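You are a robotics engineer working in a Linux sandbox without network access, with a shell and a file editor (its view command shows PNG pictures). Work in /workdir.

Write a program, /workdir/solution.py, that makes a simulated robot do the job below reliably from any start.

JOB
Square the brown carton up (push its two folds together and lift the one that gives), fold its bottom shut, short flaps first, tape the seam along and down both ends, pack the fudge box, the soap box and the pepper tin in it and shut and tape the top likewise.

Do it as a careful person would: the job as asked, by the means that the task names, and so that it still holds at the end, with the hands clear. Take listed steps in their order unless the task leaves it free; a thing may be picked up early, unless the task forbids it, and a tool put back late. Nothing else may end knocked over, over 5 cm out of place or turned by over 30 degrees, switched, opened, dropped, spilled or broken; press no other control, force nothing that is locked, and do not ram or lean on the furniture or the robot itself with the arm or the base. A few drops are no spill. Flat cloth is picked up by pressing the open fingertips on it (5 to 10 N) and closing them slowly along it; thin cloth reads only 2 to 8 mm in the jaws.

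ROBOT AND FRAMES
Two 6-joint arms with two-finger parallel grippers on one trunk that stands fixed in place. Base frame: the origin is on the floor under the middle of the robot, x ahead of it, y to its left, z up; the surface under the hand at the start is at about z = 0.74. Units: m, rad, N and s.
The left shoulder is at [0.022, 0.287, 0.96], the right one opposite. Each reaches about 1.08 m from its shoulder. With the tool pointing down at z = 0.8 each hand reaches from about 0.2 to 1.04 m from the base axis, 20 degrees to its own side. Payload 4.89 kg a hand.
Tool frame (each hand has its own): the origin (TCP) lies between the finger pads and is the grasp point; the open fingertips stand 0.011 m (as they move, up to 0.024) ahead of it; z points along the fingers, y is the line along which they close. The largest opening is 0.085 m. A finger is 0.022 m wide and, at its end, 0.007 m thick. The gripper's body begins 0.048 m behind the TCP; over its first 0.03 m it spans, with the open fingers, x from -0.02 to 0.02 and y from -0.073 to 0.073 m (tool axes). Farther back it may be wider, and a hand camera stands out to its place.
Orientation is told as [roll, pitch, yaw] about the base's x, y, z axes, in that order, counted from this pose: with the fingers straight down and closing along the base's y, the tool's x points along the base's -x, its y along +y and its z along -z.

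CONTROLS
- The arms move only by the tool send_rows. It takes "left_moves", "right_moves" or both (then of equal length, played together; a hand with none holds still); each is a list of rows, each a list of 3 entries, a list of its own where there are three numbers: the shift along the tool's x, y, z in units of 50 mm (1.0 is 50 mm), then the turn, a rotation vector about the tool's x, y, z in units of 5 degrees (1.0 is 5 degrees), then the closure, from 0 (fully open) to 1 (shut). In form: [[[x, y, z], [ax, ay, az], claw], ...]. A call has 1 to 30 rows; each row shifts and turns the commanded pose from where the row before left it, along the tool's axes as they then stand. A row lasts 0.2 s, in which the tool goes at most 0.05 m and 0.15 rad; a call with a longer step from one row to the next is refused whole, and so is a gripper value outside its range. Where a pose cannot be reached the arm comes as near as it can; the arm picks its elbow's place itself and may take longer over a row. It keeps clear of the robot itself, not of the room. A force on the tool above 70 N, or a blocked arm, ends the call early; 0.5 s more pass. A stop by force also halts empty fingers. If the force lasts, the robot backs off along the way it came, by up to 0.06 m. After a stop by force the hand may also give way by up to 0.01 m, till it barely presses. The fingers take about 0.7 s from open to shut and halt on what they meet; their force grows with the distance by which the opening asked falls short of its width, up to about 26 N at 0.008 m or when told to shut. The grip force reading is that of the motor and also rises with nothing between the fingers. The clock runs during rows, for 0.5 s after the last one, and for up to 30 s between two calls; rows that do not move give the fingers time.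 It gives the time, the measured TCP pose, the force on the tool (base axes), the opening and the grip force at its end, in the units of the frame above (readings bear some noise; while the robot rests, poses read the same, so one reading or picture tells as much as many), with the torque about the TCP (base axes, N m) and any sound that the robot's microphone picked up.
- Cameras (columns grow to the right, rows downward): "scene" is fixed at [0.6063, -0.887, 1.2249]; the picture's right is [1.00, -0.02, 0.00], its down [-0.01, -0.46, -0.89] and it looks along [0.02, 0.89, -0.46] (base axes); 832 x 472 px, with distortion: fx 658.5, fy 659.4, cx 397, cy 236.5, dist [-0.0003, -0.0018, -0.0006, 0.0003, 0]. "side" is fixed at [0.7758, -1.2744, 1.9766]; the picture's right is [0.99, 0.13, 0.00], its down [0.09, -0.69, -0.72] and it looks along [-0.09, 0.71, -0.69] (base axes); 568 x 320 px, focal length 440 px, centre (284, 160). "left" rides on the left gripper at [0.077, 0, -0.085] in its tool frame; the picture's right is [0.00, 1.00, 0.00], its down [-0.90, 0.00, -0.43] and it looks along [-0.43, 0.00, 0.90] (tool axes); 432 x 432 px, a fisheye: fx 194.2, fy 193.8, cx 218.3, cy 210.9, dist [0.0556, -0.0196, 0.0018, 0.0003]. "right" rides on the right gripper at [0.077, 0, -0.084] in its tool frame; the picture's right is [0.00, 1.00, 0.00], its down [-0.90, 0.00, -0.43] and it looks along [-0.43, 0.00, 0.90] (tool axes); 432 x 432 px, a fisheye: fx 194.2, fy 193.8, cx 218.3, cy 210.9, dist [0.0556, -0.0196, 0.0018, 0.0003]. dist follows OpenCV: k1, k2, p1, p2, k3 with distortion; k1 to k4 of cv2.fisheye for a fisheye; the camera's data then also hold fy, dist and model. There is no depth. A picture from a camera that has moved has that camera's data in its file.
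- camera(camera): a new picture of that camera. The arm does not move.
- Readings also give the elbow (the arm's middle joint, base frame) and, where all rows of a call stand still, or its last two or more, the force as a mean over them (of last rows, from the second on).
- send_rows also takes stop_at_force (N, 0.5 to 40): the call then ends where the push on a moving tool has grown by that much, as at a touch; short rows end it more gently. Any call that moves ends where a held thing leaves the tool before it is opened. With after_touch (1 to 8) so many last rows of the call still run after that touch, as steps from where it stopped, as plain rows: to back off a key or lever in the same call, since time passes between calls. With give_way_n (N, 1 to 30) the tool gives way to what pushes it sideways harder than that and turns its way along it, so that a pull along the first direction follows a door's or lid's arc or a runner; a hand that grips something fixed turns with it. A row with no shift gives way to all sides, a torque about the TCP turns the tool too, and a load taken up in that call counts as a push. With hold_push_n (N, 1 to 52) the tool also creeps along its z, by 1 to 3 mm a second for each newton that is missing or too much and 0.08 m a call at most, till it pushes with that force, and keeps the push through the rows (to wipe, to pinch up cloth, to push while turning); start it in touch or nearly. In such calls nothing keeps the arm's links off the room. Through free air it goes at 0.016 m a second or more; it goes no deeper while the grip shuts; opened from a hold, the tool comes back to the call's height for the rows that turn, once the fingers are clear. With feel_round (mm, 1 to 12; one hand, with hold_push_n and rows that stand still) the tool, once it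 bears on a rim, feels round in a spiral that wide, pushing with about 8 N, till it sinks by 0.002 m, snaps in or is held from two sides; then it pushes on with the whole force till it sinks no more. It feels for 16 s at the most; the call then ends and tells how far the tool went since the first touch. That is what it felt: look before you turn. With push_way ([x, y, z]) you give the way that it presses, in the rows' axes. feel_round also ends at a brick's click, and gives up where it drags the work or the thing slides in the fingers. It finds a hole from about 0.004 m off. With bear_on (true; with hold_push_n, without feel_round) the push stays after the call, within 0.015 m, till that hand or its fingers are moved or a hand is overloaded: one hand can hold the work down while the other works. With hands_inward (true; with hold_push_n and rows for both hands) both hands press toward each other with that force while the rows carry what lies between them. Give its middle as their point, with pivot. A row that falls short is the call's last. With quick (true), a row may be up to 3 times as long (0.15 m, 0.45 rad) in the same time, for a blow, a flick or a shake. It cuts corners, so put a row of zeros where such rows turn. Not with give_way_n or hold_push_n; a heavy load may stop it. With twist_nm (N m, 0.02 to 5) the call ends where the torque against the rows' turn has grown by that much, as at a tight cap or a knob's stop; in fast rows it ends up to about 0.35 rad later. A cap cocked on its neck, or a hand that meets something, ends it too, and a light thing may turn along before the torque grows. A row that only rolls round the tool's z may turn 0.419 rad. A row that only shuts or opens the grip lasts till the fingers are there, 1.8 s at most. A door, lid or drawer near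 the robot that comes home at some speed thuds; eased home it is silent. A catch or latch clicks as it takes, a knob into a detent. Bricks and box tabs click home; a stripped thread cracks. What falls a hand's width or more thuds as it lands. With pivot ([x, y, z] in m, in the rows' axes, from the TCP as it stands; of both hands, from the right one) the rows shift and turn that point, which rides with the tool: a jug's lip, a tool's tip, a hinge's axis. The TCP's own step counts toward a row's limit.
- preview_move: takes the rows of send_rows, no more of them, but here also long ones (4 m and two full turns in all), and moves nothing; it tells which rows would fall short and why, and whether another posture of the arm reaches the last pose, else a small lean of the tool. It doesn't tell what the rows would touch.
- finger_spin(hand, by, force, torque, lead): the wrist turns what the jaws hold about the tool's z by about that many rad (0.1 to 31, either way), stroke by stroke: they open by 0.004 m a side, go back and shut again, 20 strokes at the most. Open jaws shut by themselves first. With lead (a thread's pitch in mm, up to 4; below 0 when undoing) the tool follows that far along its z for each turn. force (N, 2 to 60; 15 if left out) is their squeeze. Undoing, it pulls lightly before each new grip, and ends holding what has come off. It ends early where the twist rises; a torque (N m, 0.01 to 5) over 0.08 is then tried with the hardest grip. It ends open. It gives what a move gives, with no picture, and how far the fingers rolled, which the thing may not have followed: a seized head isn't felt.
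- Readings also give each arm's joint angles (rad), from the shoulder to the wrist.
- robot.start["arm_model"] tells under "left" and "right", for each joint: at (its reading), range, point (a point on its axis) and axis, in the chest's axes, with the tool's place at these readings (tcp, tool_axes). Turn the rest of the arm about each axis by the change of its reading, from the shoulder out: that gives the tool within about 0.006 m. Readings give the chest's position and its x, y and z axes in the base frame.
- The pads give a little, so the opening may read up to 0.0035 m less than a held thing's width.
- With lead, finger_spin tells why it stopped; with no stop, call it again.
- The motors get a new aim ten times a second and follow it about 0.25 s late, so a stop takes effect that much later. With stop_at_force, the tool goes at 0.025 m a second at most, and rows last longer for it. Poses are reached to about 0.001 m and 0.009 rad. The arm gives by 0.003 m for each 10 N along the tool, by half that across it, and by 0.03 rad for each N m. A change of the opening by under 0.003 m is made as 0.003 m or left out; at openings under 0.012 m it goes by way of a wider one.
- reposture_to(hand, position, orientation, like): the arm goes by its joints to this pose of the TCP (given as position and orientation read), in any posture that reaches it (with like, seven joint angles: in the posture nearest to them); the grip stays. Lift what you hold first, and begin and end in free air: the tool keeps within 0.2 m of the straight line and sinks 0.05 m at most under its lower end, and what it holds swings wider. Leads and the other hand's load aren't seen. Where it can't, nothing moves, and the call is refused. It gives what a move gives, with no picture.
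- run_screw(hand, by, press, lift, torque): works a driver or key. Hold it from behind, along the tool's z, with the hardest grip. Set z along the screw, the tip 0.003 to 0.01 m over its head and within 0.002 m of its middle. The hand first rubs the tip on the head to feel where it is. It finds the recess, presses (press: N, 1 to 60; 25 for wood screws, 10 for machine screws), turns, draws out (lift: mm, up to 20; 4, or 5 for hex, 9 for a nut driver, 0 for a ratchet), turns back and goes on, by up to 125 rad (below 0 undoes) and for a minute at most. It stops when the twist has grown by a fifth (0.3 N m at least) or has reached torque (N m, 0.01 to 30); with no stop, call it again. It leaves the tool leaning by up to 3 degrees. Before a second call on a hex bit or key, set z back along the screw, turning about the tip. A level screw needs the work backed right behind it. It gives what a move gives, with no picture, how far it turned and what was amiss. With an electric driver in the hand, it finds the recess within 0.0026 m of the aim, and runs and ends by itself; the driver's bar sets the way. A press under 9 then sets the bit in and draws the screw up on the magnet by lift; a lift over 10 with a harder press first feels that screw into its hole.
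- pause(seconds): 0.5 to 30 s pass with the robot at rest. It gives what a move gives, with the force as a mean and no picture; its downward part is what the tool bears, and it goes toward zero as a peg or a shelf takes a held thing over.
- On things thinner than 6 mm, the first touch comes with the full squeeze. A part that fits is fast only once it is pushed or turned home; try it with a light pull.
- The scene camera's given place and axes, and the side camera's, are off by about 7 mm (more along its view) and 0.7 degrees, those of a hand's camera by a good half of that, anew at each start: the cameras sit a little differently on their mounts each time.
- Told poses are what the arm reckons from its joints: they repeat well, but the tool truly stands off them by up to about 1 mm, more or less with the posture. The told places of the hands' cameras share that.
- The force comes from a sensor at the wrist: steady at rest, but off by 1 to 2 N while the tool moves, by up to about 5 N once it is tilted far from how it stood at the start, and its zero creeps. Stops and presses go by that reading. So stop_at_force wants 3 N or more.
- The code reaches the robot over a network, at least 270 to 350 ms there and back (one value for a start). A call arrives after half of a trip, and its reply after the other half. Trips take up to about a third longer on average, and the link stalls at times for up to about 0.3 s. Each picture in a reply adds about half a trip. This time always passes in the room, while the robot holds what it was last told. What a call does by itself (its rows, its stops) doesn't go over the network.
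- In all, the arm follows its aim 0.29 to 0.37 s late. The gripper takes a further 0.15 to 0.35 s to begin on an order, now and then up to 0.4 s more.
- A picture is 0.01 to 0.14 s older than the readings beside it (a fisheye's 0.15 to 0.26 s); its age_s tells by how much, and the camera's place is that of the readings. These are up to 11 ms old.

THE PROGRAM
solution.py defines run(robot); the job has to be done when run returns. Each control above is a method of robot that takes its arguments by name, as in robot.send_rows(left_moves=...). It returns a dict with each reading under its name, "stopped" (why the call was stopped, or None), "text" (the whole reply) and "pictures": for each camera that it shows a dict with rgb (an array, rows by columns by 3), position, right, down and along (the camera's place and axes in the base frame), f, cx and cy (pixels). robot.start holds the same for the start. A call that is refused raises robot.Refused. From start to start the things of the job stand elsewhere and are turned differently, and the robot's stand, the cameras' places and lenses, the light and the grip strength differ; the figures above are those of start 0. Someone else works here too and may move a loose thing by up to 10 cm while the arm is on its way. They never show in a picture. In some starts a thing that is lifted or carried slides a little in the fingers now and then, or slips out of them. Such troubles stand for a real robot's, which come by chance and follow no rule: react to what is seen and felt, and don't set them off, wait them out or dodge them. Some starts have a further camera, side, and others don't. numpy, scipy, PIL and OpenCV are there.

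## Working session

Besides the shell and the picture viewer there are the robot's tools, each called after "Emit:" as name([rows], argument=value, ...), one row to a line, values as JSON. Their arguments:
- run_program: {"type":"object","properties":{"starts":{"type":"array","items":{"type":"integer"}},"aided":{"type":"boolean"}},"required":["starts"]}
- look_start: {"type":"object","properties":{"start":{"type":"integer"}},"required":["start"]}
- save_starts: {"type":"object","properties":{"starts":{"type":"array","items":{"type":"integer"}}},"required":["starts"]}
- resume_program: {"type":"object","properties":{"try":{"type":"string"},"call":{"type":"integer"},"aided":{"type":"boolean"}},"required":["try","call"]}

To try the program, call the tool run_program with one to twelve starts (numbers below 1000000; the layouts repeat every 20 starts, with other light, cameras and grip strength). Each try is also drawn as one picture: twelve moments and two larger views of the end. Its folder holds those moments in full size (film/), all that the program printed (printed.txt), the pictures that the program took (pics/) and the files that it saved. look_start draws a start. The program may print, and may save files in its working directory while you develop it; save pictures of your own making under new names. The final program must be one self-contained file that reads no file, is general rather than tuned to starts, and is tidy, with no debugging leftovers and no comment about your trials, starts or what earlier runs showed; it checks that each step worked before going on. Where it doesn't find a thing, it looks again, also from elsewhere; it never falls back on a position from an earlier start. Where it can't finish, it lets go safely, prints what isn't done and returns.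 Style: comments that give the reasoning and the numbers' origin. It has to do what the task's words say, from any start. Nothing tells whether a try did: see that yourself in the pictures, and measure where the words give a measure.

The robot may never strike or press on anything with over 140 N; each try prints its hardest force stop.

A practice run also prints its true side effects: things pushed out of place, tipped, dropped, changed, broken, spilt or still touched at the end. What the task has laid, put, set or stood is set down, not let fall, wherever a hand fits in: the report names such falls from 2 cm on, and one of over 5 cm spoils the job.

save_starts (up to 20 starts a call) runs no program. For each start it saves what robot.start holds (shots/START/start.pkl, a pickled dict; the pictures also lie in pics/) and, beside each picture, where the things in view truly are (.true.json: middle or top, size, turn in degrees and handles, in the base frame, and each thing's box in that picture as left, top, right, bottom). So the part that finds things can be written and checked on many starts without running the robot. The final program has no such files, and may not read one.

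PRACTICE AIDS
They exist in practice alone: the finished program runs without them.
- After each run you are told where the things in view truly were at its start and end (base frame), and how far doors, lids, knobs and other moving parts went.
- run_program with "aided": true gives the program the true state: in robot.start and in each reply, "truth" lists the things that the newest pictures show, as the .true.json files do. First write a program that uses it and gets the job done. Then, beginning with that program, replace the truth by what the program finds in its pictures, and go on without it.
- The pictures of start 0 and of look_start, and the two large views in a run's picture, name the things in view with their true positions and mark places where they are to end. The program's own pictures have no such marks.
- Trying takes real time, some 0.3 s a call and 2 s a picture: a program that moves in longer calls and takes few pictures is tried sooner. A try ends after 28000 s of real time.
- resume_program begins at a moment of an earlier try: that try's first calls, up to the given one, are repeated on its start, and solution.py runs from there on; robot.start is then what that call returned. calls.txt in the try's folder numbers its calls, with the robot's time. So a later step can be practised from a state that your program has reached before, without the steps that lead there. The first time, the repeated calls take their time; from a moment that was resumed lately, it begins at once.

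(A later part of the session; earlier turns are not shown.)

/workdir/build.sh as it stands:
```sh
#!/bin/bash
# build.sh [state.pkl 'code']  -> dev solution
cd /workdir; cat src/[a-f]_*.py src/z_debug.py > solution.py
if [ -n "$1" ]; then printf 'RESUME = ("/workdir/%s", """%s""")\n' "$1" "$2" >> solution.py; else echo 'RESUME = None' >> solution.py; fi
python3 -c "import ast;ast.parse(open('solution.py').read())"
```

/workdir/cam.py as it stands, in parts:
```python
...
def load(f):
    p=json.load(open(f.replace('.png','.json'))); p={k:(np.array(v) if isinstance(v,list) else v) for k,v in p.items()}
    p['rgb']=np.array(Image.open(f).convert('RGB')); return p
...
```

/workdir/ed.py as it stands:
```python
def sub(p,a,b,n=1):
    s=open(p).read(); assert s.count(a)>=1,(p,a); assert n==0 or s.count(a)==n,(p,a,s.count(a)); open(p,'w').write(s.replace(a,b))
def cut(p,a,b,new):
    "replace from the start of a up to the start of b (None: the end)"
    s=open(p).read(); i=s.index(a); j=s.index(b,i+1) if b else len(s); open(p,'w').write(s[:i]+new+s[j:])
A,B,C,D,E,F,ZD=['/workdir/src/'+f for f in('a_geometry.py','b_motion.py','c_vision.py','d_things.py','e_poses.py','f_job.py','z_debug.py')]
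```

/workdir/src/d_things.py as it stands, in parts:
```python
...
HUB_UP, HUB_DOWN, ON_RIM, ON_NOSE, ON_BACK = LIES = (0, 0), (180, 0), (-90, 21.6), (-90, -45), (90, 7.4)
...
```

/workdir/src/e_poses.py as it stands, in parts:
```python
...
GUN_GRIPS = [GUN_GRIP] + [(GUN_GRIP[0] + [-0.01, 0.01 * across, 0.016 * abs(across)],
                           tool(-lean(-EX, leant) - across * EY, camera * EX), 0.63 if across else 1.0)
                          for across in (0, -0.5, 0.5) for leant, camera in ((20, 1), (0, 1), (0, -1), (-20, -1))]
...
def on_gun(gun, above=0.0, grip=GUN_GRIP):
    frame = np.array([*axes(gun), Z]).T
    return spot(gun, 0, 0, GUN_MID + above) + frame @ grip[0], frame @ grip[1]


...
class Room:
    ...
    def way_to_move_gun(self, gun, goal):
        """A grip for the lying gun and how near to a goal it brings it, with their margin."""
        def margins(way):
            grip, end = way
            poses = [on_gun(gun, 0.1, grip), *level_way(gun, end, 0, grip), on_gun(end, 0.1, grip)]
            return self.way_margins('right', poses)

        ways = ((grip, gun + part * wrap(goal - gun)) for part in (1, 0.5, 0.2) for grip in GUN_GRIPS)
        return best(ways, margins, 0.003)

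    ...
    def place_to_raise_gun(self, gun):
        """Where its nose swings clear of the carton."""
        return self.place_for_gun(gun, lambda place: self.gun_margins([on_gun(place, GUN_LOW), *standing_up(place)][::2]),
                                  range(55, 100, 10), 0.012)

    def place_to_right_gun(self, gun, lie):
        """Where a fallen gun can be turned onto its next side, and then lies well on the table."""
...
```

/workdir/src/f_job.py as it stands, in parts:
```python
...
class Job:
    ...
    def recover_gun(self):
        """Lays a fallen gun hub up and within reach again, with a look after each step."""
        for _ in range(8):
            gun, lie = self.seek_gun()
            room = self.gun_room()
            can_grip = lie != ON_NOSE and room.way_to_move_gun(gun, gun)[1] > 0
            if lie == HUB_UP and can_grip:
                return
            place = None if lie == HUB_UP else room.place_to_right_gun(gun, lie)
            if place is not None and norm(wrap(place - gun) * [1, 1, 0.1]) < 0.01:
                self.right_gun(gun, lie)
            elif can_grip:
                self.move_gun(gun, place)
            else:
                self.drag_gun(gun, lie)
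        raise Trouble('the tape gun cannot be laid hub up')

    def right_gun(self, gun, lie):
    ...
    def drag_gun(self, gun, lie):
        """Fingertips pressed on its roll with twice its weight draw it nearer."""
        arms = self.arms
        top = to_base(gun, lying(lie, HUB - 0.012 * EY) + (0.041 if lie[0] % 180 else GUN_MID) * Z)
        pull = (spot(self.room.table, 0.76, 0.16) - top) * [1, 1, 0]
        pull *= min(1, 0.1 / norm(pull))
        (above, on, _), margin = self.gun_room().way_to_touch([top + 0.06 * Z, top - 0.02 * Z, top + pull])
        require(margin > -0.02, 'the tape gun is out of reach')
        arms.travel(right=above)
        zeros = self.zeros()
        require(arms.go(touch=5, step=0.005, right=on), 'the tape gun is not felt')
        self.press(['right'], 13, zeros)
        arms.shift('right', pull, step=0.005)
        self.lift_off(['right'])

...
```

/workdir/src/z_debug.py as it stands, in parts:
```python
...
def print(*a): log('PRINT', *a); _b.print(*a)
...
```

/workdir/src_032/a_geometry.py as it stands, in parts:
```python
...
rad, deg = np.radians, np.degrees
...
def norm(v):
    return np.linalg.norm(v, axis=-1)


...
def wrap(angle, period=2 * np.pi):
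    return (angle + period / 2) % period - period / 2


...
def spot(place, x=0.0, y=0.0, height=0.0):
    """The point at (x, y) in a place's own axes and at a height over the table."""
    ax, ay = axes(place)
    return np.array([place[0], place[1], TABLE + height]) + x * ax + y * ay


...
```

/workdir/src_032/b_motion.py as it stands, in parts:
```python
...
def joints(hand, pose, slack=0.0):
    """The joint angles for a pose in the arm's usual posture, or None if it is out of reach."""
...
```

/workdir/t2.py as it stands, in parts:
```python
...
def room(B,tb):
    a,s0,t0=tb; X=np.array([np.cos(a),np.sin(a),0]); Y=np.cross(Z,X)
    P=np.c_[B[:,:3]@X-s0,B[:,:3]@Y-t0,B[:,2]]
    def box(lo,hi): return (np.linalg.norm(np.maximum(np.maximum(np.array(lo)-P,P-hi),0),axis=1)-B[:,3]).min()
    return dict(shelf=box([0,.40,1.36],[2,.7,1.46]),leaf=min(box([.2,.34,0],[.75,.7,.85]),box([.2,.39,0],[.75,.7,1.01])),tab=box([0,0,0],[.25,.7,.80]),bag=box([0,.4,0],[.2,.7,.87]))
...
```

```bash
cd /workdir && cat > p9.py <<'EOF'
from ed import *
sub(F,'''            can_grip = lie != ON_NOSE and room.way_to_move_gun(gun, gun)[1] > 0
            if lie == HUB_UP and can_grip:
                return
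            place = None if lie == HUB_UP else room.place_to_right_gun(gun, lie)
            if place is not None and norm(wrap(place - gun) * [1, 1, 0.1]) < 0.01:
''','''            place = room.place_to_raise_gun(gun) if lie == HUB_UP else room.place_to_right_gun(gun, lie)
            can_grip = lie != ON_NOSE and room.way_to_move_gun(gun, place)[1] > -0.005
            if lie == HUB_UP and can_grip:
                return
            if lie != HUB_UP and norm(wrap(place - gun) * [1, 1, 0.1]) < 0.01:
''')
sub(F,"spot(self.room.table, 0.76, 0.16)","spot(self.room.table, 0.74, 0.13)")
sub(E,"for part in (1, 0.5, 0.2) for grip in GUN_GRIPS)","for part in (1, 0.5, [1, 1, 0.1], 0.2) for grip in GUN_GRIPS)")
EOF
python3 p9.py; ./build.sh runs/029_start17/state_414.pkl 'self.gun_astray = True; self.slips = {}; self.roller = None; self.attempt(self.return_gun, hands=["right"], tries=1)'
```

```text
(no output)
```

Emit:
resume_program(try="029_start17", call=414, aided=true)

```text
start 17: the program ran to its end; ended at 949 s after 46 calls; force stops 0; side effects: none; picture: runs/042_start17/film.png
truly, at the start (base frame, m): brown carton middle [0.647, -0.104, 0.742], turned -39.0 degrees; fudge box middle [0.404, 0.011, 0.767], turned -41.0 degrees; brown carton inside top [0.619, -0.139, 0.828], turned -39.0 degrees; soap box middle [0.476, 0.095, 0.766], turned -41.0 degrees; pepper tin middle [0.548, 0.178, 0.768], turned -41.0 degrees; open gear bag middle [0.654, 0.35, 0.794]; brown carton back bottom flap middle [0.72, -0.284, 0.752], turned to 0.0 degrees (shut 90.0, open 0.0); brown carton front bottom flap middle [0.588, -0.177, 0.742], turned to 0.0 degrees (shut 90.0, open 0.0); brown carton right bottom flap middle [0.75, -0.303,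 0.745], turned to -0.0 degrees (shut 90.0, open 0.0); brown carton left bottom flap middle [0.563, -0.152, 0.749], turned to 0.0 degrees (shut 90.0, open 0.0); brown carton back wall middle [0.779, -0.211, 0.752], turned to 178.0 degrees (shut 90.0, open 0.0); carton leaflet middle [0.901, 0.126, 0.873], turned -40.0 degrees; brown carton right wall middle [0.807, -0.233, 0.745], turned to 2.0 degrees (shut 90.0, open 0.0); brown carton left wall middle [0.62, -0.082, 0.749], turned to 2.0 degrees (shut 90.0, open 0.0); narrow board middle [0.476, 0.095, 0.744], turned -41.0 degrees; brown carton left top flap middle [0.677, -0.012, 0.749], turned to 0.0 degrees (shut 90.0, open 0.0)
truly, at the end (base frame, m): brown carton middle [0.561, -0.198, 0.876], turned -26.0 degrees; fudge box middle [0.404, 0.011, 0.767], turned -41.0 degrees; brown carton inside top [0.599, -0.12, 0.921], turned -26.0 degrees; soap box middle [0.476, 0.095, 0.766], turned -41.0 degrees; pepper tin middle [0.548, 0.178, 0.768], turned -41.0 degrees; brown carton back bottom flap middle [0.623, -0.083, 0.927], turned to 90.3 degrees (shut 90.0, open 0.0); brown carton back wall middle [0.642, -0.044, 0.876], turned to 91.6 degrees (shut 90.0, open 0.0); brown carton right bottom flap middle [0.672, -0.155, 0.921], turned to 93.5 degrees (shut 90.0, open 0.0); brown carton left bottom flap middle [0.53, -0.087, 0.923], turned to 90.1 degrees (shut 90.0, open 0.0); brown carton front bottom flap middle [0.58, -0.159, 0.927], turned to 90.2 degrees (shut 90.0, open 0.0); brown carton right wall middle [0.711, -0.175, 0.876], turned to 88.4 degrees (shut 90.0, open 0.0); brown carton left wall middle [0.492, -0.067, 0.876], turned to 88.4 degrees (shut 90.0, open 0.0); brown carton back top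 flap middle [0.641, -0.045, 0.783], turned to 1.3 degrees (shut 90.0, open 0.0); brown carton right top flap middle [0.71, -0.175, 0.787], turned to 0.8 degrees (shut 90.0, open 0.0); red tape gun middle [0.878, -0.42, 0.767], turned -15.0 degrees; brown carton left top flap middle [0.492, -0.067, 0.787], turned to 0.0 degrees (shut 90.0, open 0.0)
truly, parts that move: brown carton back bottom flap turns from 90 (shut) to 0 (open) degrees: 0 at the start, 0 to 90.3 on the way, 90.3 at the end; brown carton front bottom flap turns from 90 (shut) to 0 (open) degrees: 0 at the start, 0 to 90.2 on the way, 90.2 at the end; brown carton right bottom flap turns from 90 (shut) to 0 (open) degrees: -0 at the start, -0 to 93.5 on the way, 93.5 at the end; brown carton left bottom flap turns from 90 (shut) to 0 (open) degrees: 0 at the start, 0 to 90.1 on the way, 90.1 at the end; brown carton back wall turns from 90 (shut) to 0 (open) degrees: 178 at the start, 91.6 to 178 on the way, 91.6 at the end; brown carton right wall turns from 90 (shut) to 0 (open) degrees: 2 at the start, 2 to 88.4 on the way, 88.4 at the end; brown carton left wall turns from 90 (shut) to 0 (open) degrees: 2 at the start, 2 to 88.4 on the way, 88.4 at the end; brown carton left top flap turns from 90 (shut) to 0 (open) degrees: 0 at the start, 0 to 0 on the way, 0 at the end
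return gun, try 1: a place is out of reach
FAILED Trouble('a place is out of reach')
```

```bash
cd /workdir; cut -c1-130 $(ls -d runs/* | tail -1)/log.txt | tail -30
```

```text
 832 414 >> recover_gun
 842 420 fallen gun ((180, 0), np.True_) [0.892 0.106] -144 err [-2 31 2.8] z 0.767
 842 420 >> drag_gun
 852 423   ! drag_gun<recover_gun<spy_gun<return_gun ['touch']
 881 436 fallen gun ((180, 0), np.False_) [0.797 0.118] -150 err [5 37 -1.7] z 0.767
 897 442 fallen gun ((180, 0), np.True_) [0.8   0.125] -145 err [-2 32 2.8] z 0.767
 897 442 >> move_gun
 940 457 fallen gun ((180, 0), np.True_) [0.778 0.136] 32 err [-6 31 2.5] z 0.767
 940 457 >> right_gun
 940 457 PRINT return gun, try 1: a place is out of reach
 948 460 FAILED Trouble('a place is out of reach') 
```

```bash
cd /workdir && python3 - <<'EOF'
from ed import *
sub(F,"self.right_gun(gun, lie)","self.right_gun(place, lie)")
EOF
./build.sh runs/029_start17/state_414.pkl 'self.gun_astray = True; self.slips = {}; self.roller = None; self.attempt(self.return_gun, hands=["right"], tries=2)'; python3 - <<'EOF'
import os; os.chdir('/workdir')
from vt import *
st=pickle.load(open('runs/029_start17/state_414.pkl','rb')); T=st['room']['table']
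for yaw in (25,30,32):
    g=np.r_[spot(T,.778,.136)[:2],T[2]+rad(yaw)]; print(yaw,joints('right',on_gun(g,.1),.2),joints('right',on_gun(g),.2))
EOF
```

```text
25 [-0.071  0.721  1.747  3.234  1.766 -2.943] [-0.071  0.92   1.724  3.41   1.766 -2.943]
30 [-0.103  0.714  1.766  3.259  1.682 -3.03 ] [-0.103  0.915  1.743  3.438  1.682 -3.03 ]
32 [-0.116  0.711  1.773  3.266  1.648 -3.064] [-0.116  0.914  1.749  3.445  1.648 -3.064]
```

Emit:
resume_program(try="029_start17", call=414, aided=true)

```text
start 17: the program ran to its end; ended at 1131 s after 124 calls; force stops 0; side effects: none; picture: runs/043_start17/film.png
truly, at the start (base frame, m): brown carton middle [0.647, -0.104, 0.742], turned -39.0 degrees; fudge box middle [0.404, 0.011, 0.767], turned -41.0 degrees; brown carton inside top [0.619, -0.139, 0.828], turned -39.0 degrees; soap box middle [0.476, 0.095, 0.766], turned -41.0 degrees; pepper tin middle [0.548, 0.178, 0.768], turned -41.0 degrees; open gear bag middle [0.654, 0.35, 0.794]; brown carton back bottom flap middle [0.72, -0.284, 0.752], turned to 0.0 degrees (shut 90.0, open 0.0); brown carton front bottom flap middle [0.588, -0.177, 0.742], turned to 0.0 degrees (shut 90.0, open 0.0); brown carton right bottom flap middle [0.75, -0.303, 0.745], turned to -0.0 degrees (shut 90.0, open 0.0); brown carton left bottom flap middle [0.563, -0.152, 0.749], turned to 0.0 degrees (shut 90.0, open 0.0); brown carton back wall middle [0.779, -0.211, 0.752], turned to 178.0 degrees (shut 90.0, open 0.0); carton leaflet middle [0.901, 0.126, 0.873], turned -40.0 degrees; brown carton right wall middle [0.807, -0.233, 0.745], turned to 2.0 degrees (shut 90.0, open 0.0); brown carton left wall middle [0.62, -0.082, 0.749], turned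 to 2.0 degrees (shut 90.0, open 0.0); narrow board middle [0.476, 0.095, 0.744], turned -41.0 degrees; brown carton left top flap middle [0.677, -0.012, 0.749], turned to 0.0 degrees (shut 90.0, open 0.0)
truly, at the end (base frame, m): brown carton middle [0.561, -0.198, 0.876], turned -26.0 degrees; fudge box middle [0.404, 0.011, 0.767], turned -41.0 degrees; brown carton inside top [0.599, -0.12, 0.921], turned -26.0 degrees; soap box middle [0.476, 0.095, 0.766], turned -41.0 degrees; pepper tin middle [0.548, 0.178, 0.768], turned -41.0 degrees; brown carton back bottom flap middle [0.623, -0.083, 0.927], turned to 90.3 degrees (shut 90.0, open 0.0); brown carton back wall middle [0.642, -0.044, 0.876], turned to 91.6 degrees (shut 90.0, open 0.0); brown carton right bottom flap middle [0.672, -0.155, 0.921], turned to 93.5 degrees (shut 90.0, open 0.0); brown carton left bottom flap middle [0.53, -0.087, 0.923], turned to 90.1 degrees (shut 90.0, open 0.0); brown carton front bottom flap middle [0.58, -0.159, 0.927], turned to 90.2 degrees (shut 90.0, open 0.0); brown carton right wall middle [0.711, -0.175, 0.876], turned to 88.4 degrees (shut 90.0, open 0.0); brown carton left wall middle [0.492, -0.067, 0.876], turned to 88.4 degrees (shut 90.0, open 0.0); brown carton back top flap middle [0.641, -0.045, 0.783], turned to 1.3 degrees (shut 90.0, open 0.0); brown carton right top flap middle [0.71, -0.175, 0.787], turned to 0.8 degrees (shut 90.0, open 0.0); brown carton left top flap middle [0.492, -0.067, 0.787], turned to 0.0 degrees (shut 90.0, open 0.0); brown carton front top flap middle [0.561, -0.198, 0.783], turned to 0.4 degrees (shut 90.0, open 0.0)
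truly, parts that move: brown carton back bottom flap turns from 90 (shut) to 0 (open) degrees: 0 at the start, 0 to 90.3 on the way, 90.3 at the end; brown carton front bottom flap turns from 90 (shut) to 0 (open) degrees: 0 at the start, 0 to 90.2 on the way, 90.2 at the end; brown carton right bottom flap turns from 90 (shut) to 0 (open) degrees: -0 at the start, -0 to 93.5 on the way, 93.5 at the end; brown carton left bottom flap turns from 90 (shut) to 0 (open) degrees: 0 at the start, 0 to 90.1 on the way, 90.1 at the end; brown carton back wall turns from 90 (shut) to 0 (open) degrees: 178 at the start, 91.6 to 178 on the way, 91.6 at the end; brown carton right wall turns from 90 (shut) to 0 (open) degrees: 2 at the start, 2 to 88.4 on the way, 88.4 at the end; brown carton left wall turns from 90 (shut) to 0 (open) degrees: 2 at the start, 2 to 88.4 on the way, 88.4 at the end; brown carton left top flap turns from 90 (shut) to 0 (open) degrees: 0 at the start, 0 to 0 on the way, 0 at the end
return gun, try 1: the tape gun is not found
return gun, try 2: the tape gun is not found
FAILED Trouble('the tape gun is not found')
```

```bash
cd /workdir; cut -c1-130 $(ls -d runs/* | tail -1)/log.txt | tail -30
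```

```text
 832 414 >> recover_gun
 842 420 fallen gun ((180, 0), np.True_) [0.892 0.105] -144 err [-1 31 2.7] z 0.767
 842 420 >> drag_gun
 852 423   ! drag_gun<recover_gun<spy_gun<return_gun ['touch']
 877 434 fallen gun ((180, 0), np.True_) [0.797 0.117] -150 err [5 37 -1.7] z 0.767
 877 434 >> move_gun
 920 449 fallen gun ((180, 0), np.True_) [0.773 0.134] 33 err [-5 31 2.6] z 0.767
 920 449 >> move_gun
 950 463 fallen gun ((180, 0), np.True_) [0.778 0.142] 28 err [-4 36 -2.3] z 0.767
 950 463 >> right_gun
 987 477 fallen gun ((-90, -45), np.True_) [0.809 0.162] 54 err [36 18 0.9] z 0.827
 987 477 >> drag_gun
 997 480   ! drag_gun<recover_gun<spy_gun<return_gun ['touch']
1022 492 fallen gun ((-90, -45), np.False_) [0.736 0.149] 54 err [35 18 0.1] z 0.827
1036 498 fallen gun ((-90, -45), np.False_) [0.736 0.149] 53 err [34 18 -0.8] z 0.827
1050 504 fallen gun ((-90, -45), np.False_) [0.74  0.155] 53 err [42 18 -0.5] z 0.827
1065 510 fallen gun ((-90, -45), np.False_) [0.129 0.274] 67 err [-221 583 12.9] z 0.827
1065 510 PRINT return gun, try 1: the tape gun is not found
1070 512 >> recover_gun
1083 518 fallen gun ((-90, -45), np.False_) [0.726 0.155] 67 err [33 30 12.7] z 0.827
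1096 524 fallen gun ((-90, -45), np.False_) [0.736 0.149] 54 err [34 18 0.3] z 0.827
1110 530 fallen gun ((-90, -45), np.False_) [0.745 0.152] 46 err [42 12 -7.9] z 0.827
1125 536 fallen gun ((-90, -45), np.False_) [0.126 0.275] 70 err [-223 586 15.8] z 0.827
1125 536 PRINT return gun, try 2: the tape gun is not found
1130 538 FAILED Trouble('the tape gun is not found') 
```

```bash
cd /workdir && wc -l src/*.py && cat build.sh && ls runs | tail -15
```

```text
   106 src/a_geometry.py
   207 src/b_motion.py
   278 src/c_vision.py
   255 src/d_things.py
   505 src/e_poses.py
   786 src/f_job.py
   106 src/z_debug.py
  2243 total
#!/bin/bash
# build.sh [state.pkl 'code']  -> dev solution
cd /workdir; cat src/[a-f]_*.py src/z_debug.py > solution.py
if [ -n "$1" ]; then printf 'RESUME = ("/workdir/%s", """%s""")\n' "$1" "$2" >> solution.py; else echo 'RESUME = None' >> solution.py; fi
python3 -c "import ast;ast.parse(open('solution.py').read())"
032_start119
032_start5
032_start6
032_start7
033_start110
034_start110
035_start110
036_start112
037_start7
038_start7
039_start17
040_start17
041_start17
042_start17
043_start17
```

```bash
cd /workdir && cat src/f_job.py
```

```text
# ------------------------------------------------------------------- the job

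class Job:
    def __init__(self, robot):
        self.robot, self.arms = robot, Arms(robot)
        self.mounts = dict.fromkeys(HANDS, np.zeros(6))
        self.wood = self.room = self.flat = self.carton = self.gun_home = self.roller = None
        self.gun_way = []                           # the poses through which the gun was picked up
        self.gun_astray = False                     # it may have fallen, and lie anyhow
        self.state = State(OPEN, OPEN, True)
        self.feet = dict.fromkeys(GOODS, BOARD)     # the height that each of the goods stands at
        self.homes = {}                             # for the goods: the place and height that they were first taken from
        self.slips = {}                             # for a hand that holds something: how that has slid
        self.load, self.clamped = None, False       # the goods in the left hand; the carton between both

    # ---- trying again

    def attempt(self, step, *args, hands=HANDS, tries=4):
        """Does a step. When it has not worked, the hands are freed and it begins anew, with a new look."""
        for number in range(1, tries + 1):
            try:
                return step(*args)
            except Trouble as trouble:
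                print(f'{step.__name__.replace("_", " ")}, try {number}: {trouble}')
                self.free_hands(hands)
                if number == tries:
                    raise

    def free_hands(self, hands):
        """Sets down whatever is held, and leaves the hands high over the table."""
        arms = self.arms

        def back_out():
            arms.go(step=0.008, **{hand: shifted(arms.aim[hand], -0.03 * arms.aim[hand][1][:, 2]) for hand in hands})

        def rise():
            arms.go(step=0.02, **{hand: shifted(arms.aim[hand], max(0, TABLE + 0.32 - arms.aim[hand][0][2]) * Z)
                                  for hand in hands})

        def park():
            arms.travel(**{hand: list(self.room.surveying())[-1][hand] for hand in hands})

        for part in (self.release_carton, self.put_gun_back, back_out, rise, self.put_goods_back, park):
            for _ in range(2 if self.room else 0):
                with contextlib.suppress(Trouble):
                    part()
                    break

    # ---- looking

    def look(self, hands=HANDS):
        self.arms.rest()        # a picture is up to 0.26 s older than the pose told with it
        return [View(self.robot.camera(camera=hand)['pictures'][hand], self.mounts[hand], self.wood) for hand in hands]

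    def spots(self, x, y, step=0.006):
        """Places all over a part of the table."""
        own = grid(np.arange(*x, step), np.arange(*y, step), [0])
        return np.c_[to_base(self.room.table, own)[:, :2], np.full(len(own), self.room.table[2])]

    def survey(self):
        """Finds the table, learns how the cameras sit and finds the things."""
        first = self.look()
        table, score, _ = find_table(first)
        if score < 0.4:
            # The table lies ahead and to the right.
            self.arms.travel(left=vantage('left', np.array([0.5, 0.0, TABLE]), 0.45, 15),
                             right=vantage('right', np.array([0.6, -0.4, TABLE]), 0.45, 15))
            raise Trouble('the table is not found')
        series = [first]
        for poses in Room(table).surveying():
            self.arms.travel(**poses)
            series.append(self.look())
        for hand, views in zip(HANDS, zip(*series)):
            self.mounts[hand] = calibrate(views)[0]
        views = series[0] + series[-1]
        table = fit(TABLE_RIM, views, table)[0]
        self.wood = wood_tint(views, table)
        for view in sum(series, []):
            view.wood = self.wood
        room = self.room = Room(table, free_depth(views, table))

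        def in_any_look(name, find, least):
            place, score, _ = max(map(find, series), key=lambda found: found[1])
            require(score > least, f'the {name} is not found')
            return place

        places = np.vstack([self.spots((0.3, 0.7), (0.03, 0.32), 0.008) + [0, 0, yaw] for yaw in span(0.8, 0.05)])
        self.flat = in_any_look('flat carton', lambda views: find_flat(views, places), SURE_FLAT)
        spots = self.spots((0.55, 0.95), (0, 0.45))
        room.gun = in_any_look('tape gun', lambda views: find_gun(views, spots), SURE)
        spots = self.spots((0, 0.4), (0, 0.42)) * [1, 1, 0] + BOARD * Z
        for name in GOODS:
            if name == 'fudge box':
                # Its colour is that of much else, so it is sought on the board, which the soap gives away.
                room.board = find_board(series[-1][:1], room.goods['soap box'])[0]
                spots = spots[within(room.board, BOARD_HALF, spots)]
            room.goods[name] = in_any_look(name, lambda views: find_goods(name, views[:1], spots), SURE_FLAT)
            spots = spots[norm(spots[:, :2] - room.goods[name][:2]) > 0.07]

    def home_in(self, name, place, find, hover, reach=0.12):
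        """Hovers over a thing until a look from there shows it where it was thought to be.

        Where that look is unsure, the hands step back and look farther round.
        """
        def stays(found):
            return norm((found - place) * [1, 1, 0.15]) < 0.015

        wider, at_rest = 0.12, False        # a thing may have been moved by 0.1 m
        for _ in range(5):
            poses = hover(place)
            self.arms.travel(**poses)
            found, sure = find(self.look(list(poses)), place, reach)
            if stays(found) and (sure or at_rest):
                return found if sure else place
            if not sure:
                self.arms.travel(**self.room.watching(spot(place, 0, 0, 0.1), list(poses)))
                found, sure = find(self.look(list(poses)), place, wider)
                wider, at_rest = 0.3, sure and stays(found)
            place = found if sure else place
        raise Trouble(f'the {name} is not found')

    def find_flat(self, views, near, reach):
        place, score, _ = max(fit(FLAT, views, near), find_flat(views, around(near, reach, 3 * min(reach, 0.12))),
                              key=lambda found: found[1])
        return place, score > SURE_FLAT and norm(place[:2] - near[:2]) < 1.5 * reach

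    def find_gun(self, views, near, reach):
        place, score, _ = find_gun(views, around(moved(near, *HUB[:2]), reach, 0, 0.005))
        return np.r_[place[:2], near[2] + wrap(place[2] - near[2])], score > SURE

    def find_carton(self, views, near, reach):
        place, score, _ = find_carton(self.state, views, near, reach)
        return place, score > SURE and norm(place[:2] - near[:2]) < 1.5 * reach

    def approach_carton(self, hover):
        # From close by too little of the carton is seen to search for it; there it is only confirmed.
        self.carton = self.home_in('carton', self.carton, self.find_carton, hover, 0.016)

    def watching(self, place, aside=50):
        return self.room.watching(spot(place, 0, 0, self.state.top - 0.08), aside=aside)

    def watch_carton(self, aside=50):
        """Both hands step back and look at the carton."""
        self.arms.travel(**self.watching(self.carton, aside))
        return self.look()

    def expect(self, state, complaint):
        """The carton has to look more like a new state than like the one that it was in."""
        old, self.state = self.state, state
        views = self.watch_carton()
        found = {s: find_carton(s, views, self.carton, 0.12) for s in {old, state}}
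        if max(score for _, score, _ in found.values()) < SURE and {old.upper, old.lower} <= {OPEN, SHUT}:
            # It may have tumbled onto any side.
            found = {s: find_carton(s, views, self.carton, 0.3) for s in itertools.accumulate(
                range(3), lambda s, _: s.turned(), initial=old)}
        seen = max(found, key=lambda s: found[s][1])
        require(found[seen][1] > SURE, 'the carton is not found')
        self.state, self.carton = seen, found[seen][0]
        require(seen == state, complaint)

    def check_slip(self, hand, shape, grip, view, least):
        """Measures how what a hand holds has slid between its pads."""
        view = view.in_hand(self.arms.pose(hand))
        places = around(self.slips[hand], 0.045, 0.27, 0.0025, 0.045)
        far = norm((places - self.slips[hand]) * [1, 1, 0.07])
        slip, score, _ = search(shape.in_hand(grip), [view], places, -np.minimum(4 * far, 0.07))
        require(score > least, 'what the hand holds is not seen in it')
        self.slips[hand] = slip

    def holding(self, hand, pose):
        return allowing(pose, self.slips[hand])

    # ---- feeling

    def zeros(self):
        self.arms.rest()
        return {hand: self.arms.force(hand) for hand in HANDS}

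    def press(self, hands, force, zeros):
        """Goes down in short steps till each hand bears on what is under it with a force."""
        arms = self.arms
        for _ in range(12):
            missing = {hand: force - (arms.force(hand) - zeros[hand])[2] for hand in hands}
            if max(missing.values()) < 1.5:
                return
            # An arm and the card under it give by about 0.5 mm for a newton.
            arms.go(step=0.003, **{hand: shifted(arms.aim[hand], -Z * np.clip(0.0005 * m, -0.001, 0.003))
                                   for hand, m in missing.items()})
        raise Trouble('a hand finds nothing to press on')

    def lift_off(self, hands):
        """Fingers that leave a surface open a little, or they would be told to have lost it."""
        arms = self.arms
        arms.go(step=0.008, **{hand: shifted(arms.aim[hand], 0.03 * Z) + (max(0, arms.closure[hand] - 0.08),)
                               for hand in hands})

    # ---- squaring up

    def slide_flat(self):
        """Slides the flat carton to where there is room for a hand at either fold. Tells whether it had to."""
        arms, room, flat = self.arms, self.room, self.flat
        if min(room.squaring_margins(flat)) > 0:
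            return False
        goal, margin = best(nearest_first(around(flat, 0.12, 0.5, 0.015, 0.1), flat), room.squaring_margins, 0.008)
        require(margin > -0.005, 'there is no room to square the carton up')
        if norm((goal - flat) * [1, 1, 0.2]) < 0.01:
            return False
        arms.travel(**on_flat(flat, 0.16))
        zeros = self.zeros()
        arms.go(step=0.015, **on_flat(flat, 0.022))
        self.press(HANDS, 9, zeros)
        lower = {hand: arms.aim[hand][0] - pose[0] for hand, pose in on_flat(flat, 0).items()}
        ways = [on_flat(place, 0) for place in np.linspace(flat, goal, 6)[1:]]
        arms.go(step=0.005, swing=0.03, **{hand: [shifted(way[hand], lower[hand]) for way in ways] for hand in HANDS})
        self.lift_off(HANDS)
        self.flat = goal
        arms.go(step=0.02, **on_flat(goal, 0.16))
        return True

    def sweep_fold(self, touching, x, start, end):
        angles = np.linspace(start, end, abs(end - start) // 3 + 1)[1:]
        self.arms.play({'right': [raising(touching, x, angle) for angle in angles]})

    def bend_over(self, touching, x, start):
        """Up to the upright, the left hand keeps the carton from sliding; then it has to make way.

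        The card springs back by about 45 degrees, and by less the longer it is held.
        """
        arms = self.arms
        self.sweep_fold(touching, x, start, 84)
        arms.go(step=0.005, right=raising(touching, x, 92), left=shifted(arms.aim['left'], 0.02 * Z - 0.03 * x))
        arms.shift('left', 0.2 * Z - 0.04 * x)
        arms.travel(**self.room.watching(spot(self.flat, -0.15, 0, 0.15), ['left']))
        self.sweep_fold(touching, x, 92, 135)
        arms.rest(9)
        self.sweep_fold(touching, x, 135, 96)
        arms.shift('right', 0.03 * (x + Z), step=0.005)
        arms.shift('right', 0.05 * (x + Z))

    def push_folds(self):
        """The hands push the folds together, and the right one lifts its fold, which gives."""
        arms = self.arms
        for _ in range(4):
            self.flat = self.home_in('flat carton', self.flat, self.find_flat, lambda flat: on_flat(flat, 0.16))
            if not self.slide_flat():
                break
        flat = self.flat = self.home_in('flat carton', self.flat, self.find_flat,
                                        lambda flat: at_folds(flat, 0.012, 0.12), 0.016)
        x = axes(flat)[0]
        arms.go(step=0.025, **at_folds(flat, 0.012, 0.07))
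        require(not arms.go(touch=6, step=0.005, **at_folds(flat, 0.012)), 'a hand has come down on something')
        arms.go(step=0.003, **at_folds(flat, 0.004))
        require(arms.go(touch=5, step=0.002, **at_folds(flat, -0.006)), 'the folds are not felt')
        left, right = arms.aim['left'], arms.aim['right']
        arms.shift('right', -0.026 * x, step=0.003)
        require(arms.force('left') @ x < -10, 'the carton is not between the hands')
        self.carton = moved(flat, -SHORT_WALL / 2)
        self.sweep_fold(right, x, 3, 45)
        require(abs(arms.force('right') @ x) < 15, 'the fold has not given')
        arms.go(step=0.01, left=leaning_back(left, x))
        self.bend_over(right, x, 45)

    def bend_again(self, angle):
        """The right hand comes down beside its fold, wherever the walls have sprung back to."""
        arms, x, start = self.arms, axes(self.flat)[0], max(angle - 15, 3)
        touching = at_folds(self.flat, 0)
        poses = {'left': shifted(leaning_back(touching['left'], x), -0.006 * x),
                 'right': shifted(raising(touching['right'], x, start), 0.02 * x)}
        arms.travel(**{hand: shifted(pose, 0.03 * SIDE[hand] * x + 0.15 * Z) + (HALF_OPEN,) for hand, pose in poses.items()})
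        arms.go(touch=5, step=0.005, left=poses['left'])        # on the board's edge, it still backs a steep wall
        require(not arms.go(touch=8, step=0.005, right=poses['right']), 'a hand has come down on the carton')
        arms.shift('right', -0.02 * x, step=0.005)
        self.bend_over(touching['right'], x, start)

    def square_up(self):
        """Measures how far the walls are off square, and bends them over again if they have sprung back."""
        for _ in range(5):
            if self.carton is None:
                self.push_folds()
            views = self.watch_carton()
            base, skew, score = find_skew(views, self.carton, 0.04)
            if score < SURE:
                base, skew, score = find_skew(views, self.carton, 0.14)
            self.carton = base if score > SURE else None
            require(score > SURE, 'the carton has not come up')
            self.flat = moved(base, SHORT_WALL / 2)
            if skew > -4:
                return
            if skew < -45 and self.slide_flat():
                self.carton = None      # the hands have pressed it flat again
            else:
                self.bend_again(90 + skew)
< truncated lines 295-483 >
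...grip:
                return
            if lie != HUB_UP and norm(wrap(place - gun) * [1, 1, 0.1]) < 0.01:
                self.right_gun(place, lie)
            elif can_grip:
                self.move_gun(gun, place)
            else:
                self.drag_gun(gun, lie)
        raise Trouble('the tape gun cannot be laid hub up')

    def right_gun(self, gun, lie):
        arms = self.arms
        if lie == HUB_DOWN:
            self.reach_for_gun(gun, GUN_GRIP)
            self.grip_gun(GUN_GRIP)
            arms.go(step=0.012, swing=0.09, right=list(onto_rim(gun)))
            self.release_gun()
        else:
            above, beside, beyond = self.gun_room().way_to_touch(tipping(gun, lie)[0])[0]
            arms.travel(right=above)
            require(not arms.go(touch=6, step=0.005, right=beside), 'the hand has come down on the tape gun')
            arms.go(touch=15, step=0.005, right=beyond)
            arms.shift('right', 0.08 * Z)

    def drag_gun(self, gun, lie):
        """Fingertips pressed on its roll with twice its weight draw it nearer."""
        arms = self.arms
        top = to_base(gun, lying(lie, HUB - 0.012 * EY) + (0.041 if lie[0] % 180 else GUN_MID) * Z)
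        pull = (spot(self.room.table, 0.74, 0.13) - top) * [1, 1, 0]
        pull *= min(1, 0.1 / norm(pull))
        (above, on, _), margin = self.gun_room().way_to_touch([top + 0.06 * Z, top - 0.02 * Z, top + pull])
        require(margin > -0.02, 'the tape gun is out of reach')
        arms.travel(right=above)
        zeros = self.zeros()
        require(arms.go(touch=5, step=0.005, right=on), 'the tape gun is not felt')
        self.press(['right'], 13, zeros)
        arms.shift('right', pull, step=0.005)
        self.lift_off(['right'])

    def take_gun(self):
        """Picks the gun up and turns it nose down."""
        arms, room = self.arms, self.gun_room()
        for _ in range(4):
            gun = self.spy_gun()
            place = room.place_to_raise_gun(gun)
            (grip, goal), _ = room.way_to_move_gun(gun, place)
            if grip is GUN_GRIP and np.allclose(goal[:2], place[:2]):
                break
            self.move_gun(gun, place)
        else:
            raise Trouble('the tape gun cannot be brought within reach')
        zero = arms.force('right')
        self.reach_for_gun(gun, grip)
        seen, sure = self.find_gun(self.look(['right']), gun, 0.03)
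        require(sure and norm((seen - gun) * [1, 1, 0.06]) < 0.01, 'the tape gun is not between the fingers')
        self.grip_gun(grip)
        self.gun_way = level_way(gun, place, GUN_LOW)[::1 if norm(place - gun) else 6] + list(standing_up(place))
        arms.go(step=0.012, swing=0.09, right=self.gun_way)
        require((zero - self.zeros()['right'])[2] > 3, 'the tape gun has not come up')
        self.check_gun()

    def put_gun_back(self):
        """Takes the gun back along the way that it came."""
        arms = self.arms
        if self.roller is not None:
            self.leave_seam()
        if 'right' not in self.slips:
            return
        if self.gun_way and arms.opening('right') > 0.012:
            with contextlib.suppress(Trouble):
                self.check_gun()
            way = [self.holding('right', pose) for pose in self.gun_way]
            nearest = np.argmin([apart(arms.aim['right'], pose, 0.1, 0.1) for pose in way])
            arms.go(step=0.025, swing=0.09, right=way[nearest])
            arms.go(step=0.012, swing=0.09, right=way[nearest::-1])
            self.gun_astray = not arms.shift('right', -2 * GUN_LOW * Z, touch=6, step=0.003)
        self.release_gun()

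    def return_gun(self):
        """The gun has to end where it was taken from, also if it has been dropped."""
        for _ in range(5):
            gun = self.spy_gun()
            if norm(gun[:2] - self.gun_home[:2]) < 0.025 and abs(wrap(gun[2] - self.gun_home[2])) < 0.25:
                self.gun_home, self.gun_astray = None, False
                return
            self.move_gun(gun, self.gun_home)
        raise Trouble('the tape gun is not in its place')

    def move_roller(self, *way, step=0.005, swing=0.04):
        for self.roller in way:
            pose = self.holding('right', rolling(self.carton, self.state.level, *self.roller))
            self.arms.go(step=step, swing=swing, right=pose)

    def land(self, point, normal, force):
        """Sets the roller on a face. Gives a function that rolls it on through points with that force."""
        normal = np.array(normal, float)
        x = axes(self.carton)[0]
        self.move_roller(np.r_[point[:2] + AIR * normal, point[2]], step=0.01)
        self.check_gun()
        zero, off = self.arms.force('right'), AIR       # off learns by force where the face truly is

        def roll(*points):
            nonlocal off
            for *axle, nose in points:
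                self.move_roller(np.r_[axle + off * normal - force * give(nose) @ normal, nose])
                felt = (self.arms.force('right') - zero) @ np.c_[x, Z]
                off += np.clip(0.7 * (felt @ normal - force) * (normal @ give(nose) @ normal), -0.003, 0.003)
                require(abs(felt @ normal[::-1]) < 6, 'the roller is caught')
            return felt @ normal

        require(any(roll(point) > force - 1.8 for _ in range(10)), 'the roller finds no card')
        return roll

    def lay_tape(self):
        arms, place, level = self.arms, self.carton, self.state.level
        self.land(UP_THE_END[0], (1, 0), 6.5)(*UP_THE_END[1:])
        self.move_roller(*[(x, z, NOSE_START) for x, z in ROUND_THE_EDGE])
        roll = self.land(ONTO_THE_TOP[0], (0, 1), 8)
        roll(*ONTO_THE_TOP[1:])
        # The first 60 mm of tape hold the flaps while the left hand changes sides.
        self.state = self.state._replace(upper=SHUT)
        self.lift_off(['left'])
        arms.go(step=0.02, left=out_of_the_way(place, level))
        roll(ONTO_THE_TOP[-1], *ALONG_THE_TOP)
        arms.go(step=0.02, left=beside_tape(place, level, 0.03))
        zeros = self.zeros()
        arms.go(step=0.008, left=beside_tape(place, level, 0.003))
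        self.press(['left'], 17, zeros)
        self.move_roller(*[(-x, z, NOSE_END) for x, z in ROUND_THE_EDGE[::-1]])
        roll = self.land(DOWN_THE_END[0], (-1, 0), 6.5)
        roll(*DOWN_THE_END[1:])
        # Tipping the gun brings its blade onto the tape, which parts with a snap.
        arms.heard = ''
        for nose in range(NOSE_END - 8, NOSE_CUT - 1, -3):
            roll((-WALL_X, LEG_Z, nose))
            if 'snap' in arms.heard:
                return
        raise Trouble('the tape is not cut')

    def leave_seam(self):
        """From anywhere on the roller's way, the gun goes back over the carton, past the left hand."""
        x, z, nose = self.roller
        out = np.clip(x * 1.25, -0.16, 0.19) if z < TOP_Z - 0.01 else x
        self.move_roller((out, z + 0.015 * (out == x), nose), step=0.006)
        self.lift_off(['left'])
        self.arms.go(step=0.02, left=out_of_the_way(self.carton, self.state.level))
        way = [(out, 0.11, nose)] + [(0, 0.11, 0)] * bool(out < 0) + [(0.19, 0.11, NOSE_START)]
        self.move_roller(*way, step=0.02, swing=0.08)
        self.roller = None
        self.arms.shift('left', 0.06 * Z)

    def tape(self):
        """The left hand holds the flaps down; the gun rolls up the right end, along and down the left end."""
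        arms, level, shut = self.arms, self.state.level, self.state._replace(upper=SHUT)
        self.approach_carton(lambda place: {**self.watching(place), 'left': astride(place, level, 0.12)})
        zeros = self.zeros()
        arms.go(step=0.01, left=astride(self.carton, level, 0.006))
        self.press(['left'], 17, zeros)
        views = self.look()
        (place, score, _), before = (find_carton(state, views, self.carton, 0.008) for state in (shut, self.state))
        require(score >= before[1], 'the flaps are not shut under the hand')
        self.carton = place
        self.attempt(self.take_gun, hands=['right'], tries=6)
        self.press(['left'], 17, zeros)
        self.move_roller((0.19, max(LEG_Z, 0.057 - level), NOSE_START), step=0.02, swing=0.08)
        self.check_gun()
        self.lay_tape()
        with contextlib.suppress(Trouble):      # the seam is none the worse, and this is tried again at the end
            self.attempt(self.return_gun, hands=['right'])
        views = self.watch_carton(aside=90)
        self.carton = find_carton(shut, views, self.carton, 0.12)[0]
        require(min(taped_shares(views, self.carton, level)) > 0.8, 'the tape does not cover the seam and both ends')

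    # ---- packing

    def find_goods(self, name, views, near, reach):
        """Looks on the board, on the table and in the carton, and notes what the thing stands on."""
        spots = around(near, reach, 0, 0.005)
        for other, place in self.room.goods.items():
            if other != name:
                spots = spots[norm(spots[:, :2] - place[:2]) > 0.05]
        spots[:, 2] = BOARD * within(self.room.board, BOARD_HALF, spots)
        spots[within(self.carton, [HALF_LENGTH, HALF_WIDTH], spots), 2] = FLOOR
        spots[within(self.carton, [0.045, HALF_WIDTH], spots), 2] = PACKING[name][1]
        place, score, foot = find_goods(name, views, spots)
        place[2] = near[2] + wrap(place[2] - near[2], np.pi) * (name != 'pepper tin')
        if score > SURE:
            self.room.goods[name], self.feet[name] = place, foot
        return place, score > SURE

    def check_goods(self, name, view):
        # Under the hand the goods are as dark as the gripper, but nothing hides them down to its palm.
        view.clear[:int(view.picture['cy'] + 115)] = 1
        self.check_slip('left', goods_shape(name, 0, True), on_goods(name, np.zeros(3), -TABLE), view, 0.3)

    def pick(self, name):
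        arms, room = self.arms, self.room

        def way(place):
            return room.for_handling(name, self.carton, self.state).way_to_pick(name, place, self.feet[name])

        def hover(place):
            return {'left': on_goods(name, way(place)[0], 0.13) + (0,)}

        def find(views, near, reach):
            return self.find_goods(name, views, near, reach)

        arms.travel(left=shifted(hover(room.goods[name])['left'], (CARRY_HEIGHT - 0.13) * Z))
        place, aside = way(self.home_in(name, room.goods[name], find, hover))
        foot = self.feet[name]
        arms.travel(step=0.025, left=on_goods(name, place, foot + 0.055, aside))
        require(not arms.go(touch=6, step=0.005, left=on_goods(name, place, foot, aside)),
                f'the hand has come down on the {name}')
        arms.grip('left', 1)
        self.load, self.slips['left'], room.goods[name] = name, np.zeros(3), place
        self.homes.setdefault(name, (place, foot))
        require(abs(arms.opening('left') - GOODS[name][1][1]) < 0.006, f'the {name} is not in the jaws')
        arms.shift('left', 0.03 * Z, step=0.01)
        arms.go(step=0.025, left=on_goods(name, place, CARRY_HEIGHT))

    def set_down(self, place, foot):
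        """Lowers the held goods till they stand, and lets go."""
        arms, name = self.arms, self.load

        def at(height):
            return self.holding('left', on_goods(name, place, height))

        touched = arms.go(touch=5, step=0.005, left=at(foot + 0.012)) or arms.go(touch=4, step=0.002, left=at(foot - 0.015))
        # It may have slid down in the fingers by as much as the pads reach over it.
        require(touched and arms.aim['left'][0][2] - at(foot)[0][2] < 0.02, f'the {name} has not come to stand')
        arms.grip('left', 0)
        self.load, self.room.goods[name], self.feet[name] = None, place, foot
        arms.go(step=0.02, left=on_goods(name, place, CARRY_HEIGHT))

    def put_goods_back(self):
        arms, name = self.arms, self.load
        if name and arms.opening('left') > 0.02:
            place, foot = self.homes[name]
            arms.travel(step=0.03, swing=0.1, left=on_goods(name, place, CARRY_HEIGHT))
            self.set_down(place, foot)
        self.load = None

    def pack(self, name):
        def over(place):
            return on_goods(name, packed(name, place), CARRY_HEIGHT)

        self.approach_carton(lambda place: {**self.watching(place), 'left': over(place) + (0,)})
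        self.pick(name)
        self.arms.travel(step=0.03, swing=0.1, left=over(self.carton))
        # The goods fill the left camera's picture, so the right one tells whether the carton is still there.
        left, right = self.look()
        place, sure = self.find_carton([right], self.carton, 0.12)
        require(not sure or norm((place - self.carton) * [1, 1, 0.15]) < 0.025, 'the carton has been moved')
        self.check_goods(name, left)
        require(abs(self.slips['left'][2]) < 0.12, f'the {name} has turned in the fingers')
        goal = packed(name, self.carton)
        self.set_down(goal, PACKING[name][1])
        views = self.look()
        self.carton = self.find_carton(views, self.carton, 0.12)[0]
        place, sure = self.find_goods(name, views[:1], goal, 0.04)
        # The short flaps pass the stack with 11 mm to spare; across the carton there is more room.
        along, across, _ = np.abs(to_own(packed(name, self.carton), spot(place)))
        across += GOODS[name][1][0] / 2 * abs(place[2] - goal[2])
        require(sure and across < 0.01 and along < 0.016, f'the {name} is not in its place')
        del self.room.goods[name]

    # ---- the whole

    def shut_and_tape(self):
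        for step in (self.make_room, self.fold_short_flaps, self.fold_long_flaps):
            self.attempt(step)
        self.attempt(self.tape, tries=3)

    def close_bottom(self):
        self.attempt(self.stand_on, OPEN)
        self.shut_and_tape()

    def stand_upright(self):
        self.attempt(self.stand_on, SHUT)
        self.attempt(self.make_room)

    def stages(self):
        """What is to be done, in its order."""
        return [('finding the things', lambda: self.attempt(self.survey)),
                ('squaring the carton up', lambda: self.attempt(self.square_up)),
                ('shutting and taping its bottom', self.close_bottom),
                ('standing it on its bottom', self.stand_upright),
                *[(f'packing the {name}', lambda name=name: self.attempt(self.pack, name, tries=6))
                  for name in PACKING],
                ('shutting and taping its top', self.shut_and_tape),
                ('putting the tape gun back', lambda: self.gun_home is None or self.attempt(self.return_gun))]


def run(robot):
    job = Job(robot)
    stages = job.stages()
    try:
        while stages:
            stages[0][1]()
            del stages[0]
        print('The carton is packed and taped shut.')
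    except Trouble as trouble:
        job.free_hands(HANDS)
        print(f'Stopped, because {trouble}. Not done: {", ".join(name for name, _ in stages)}.')
```

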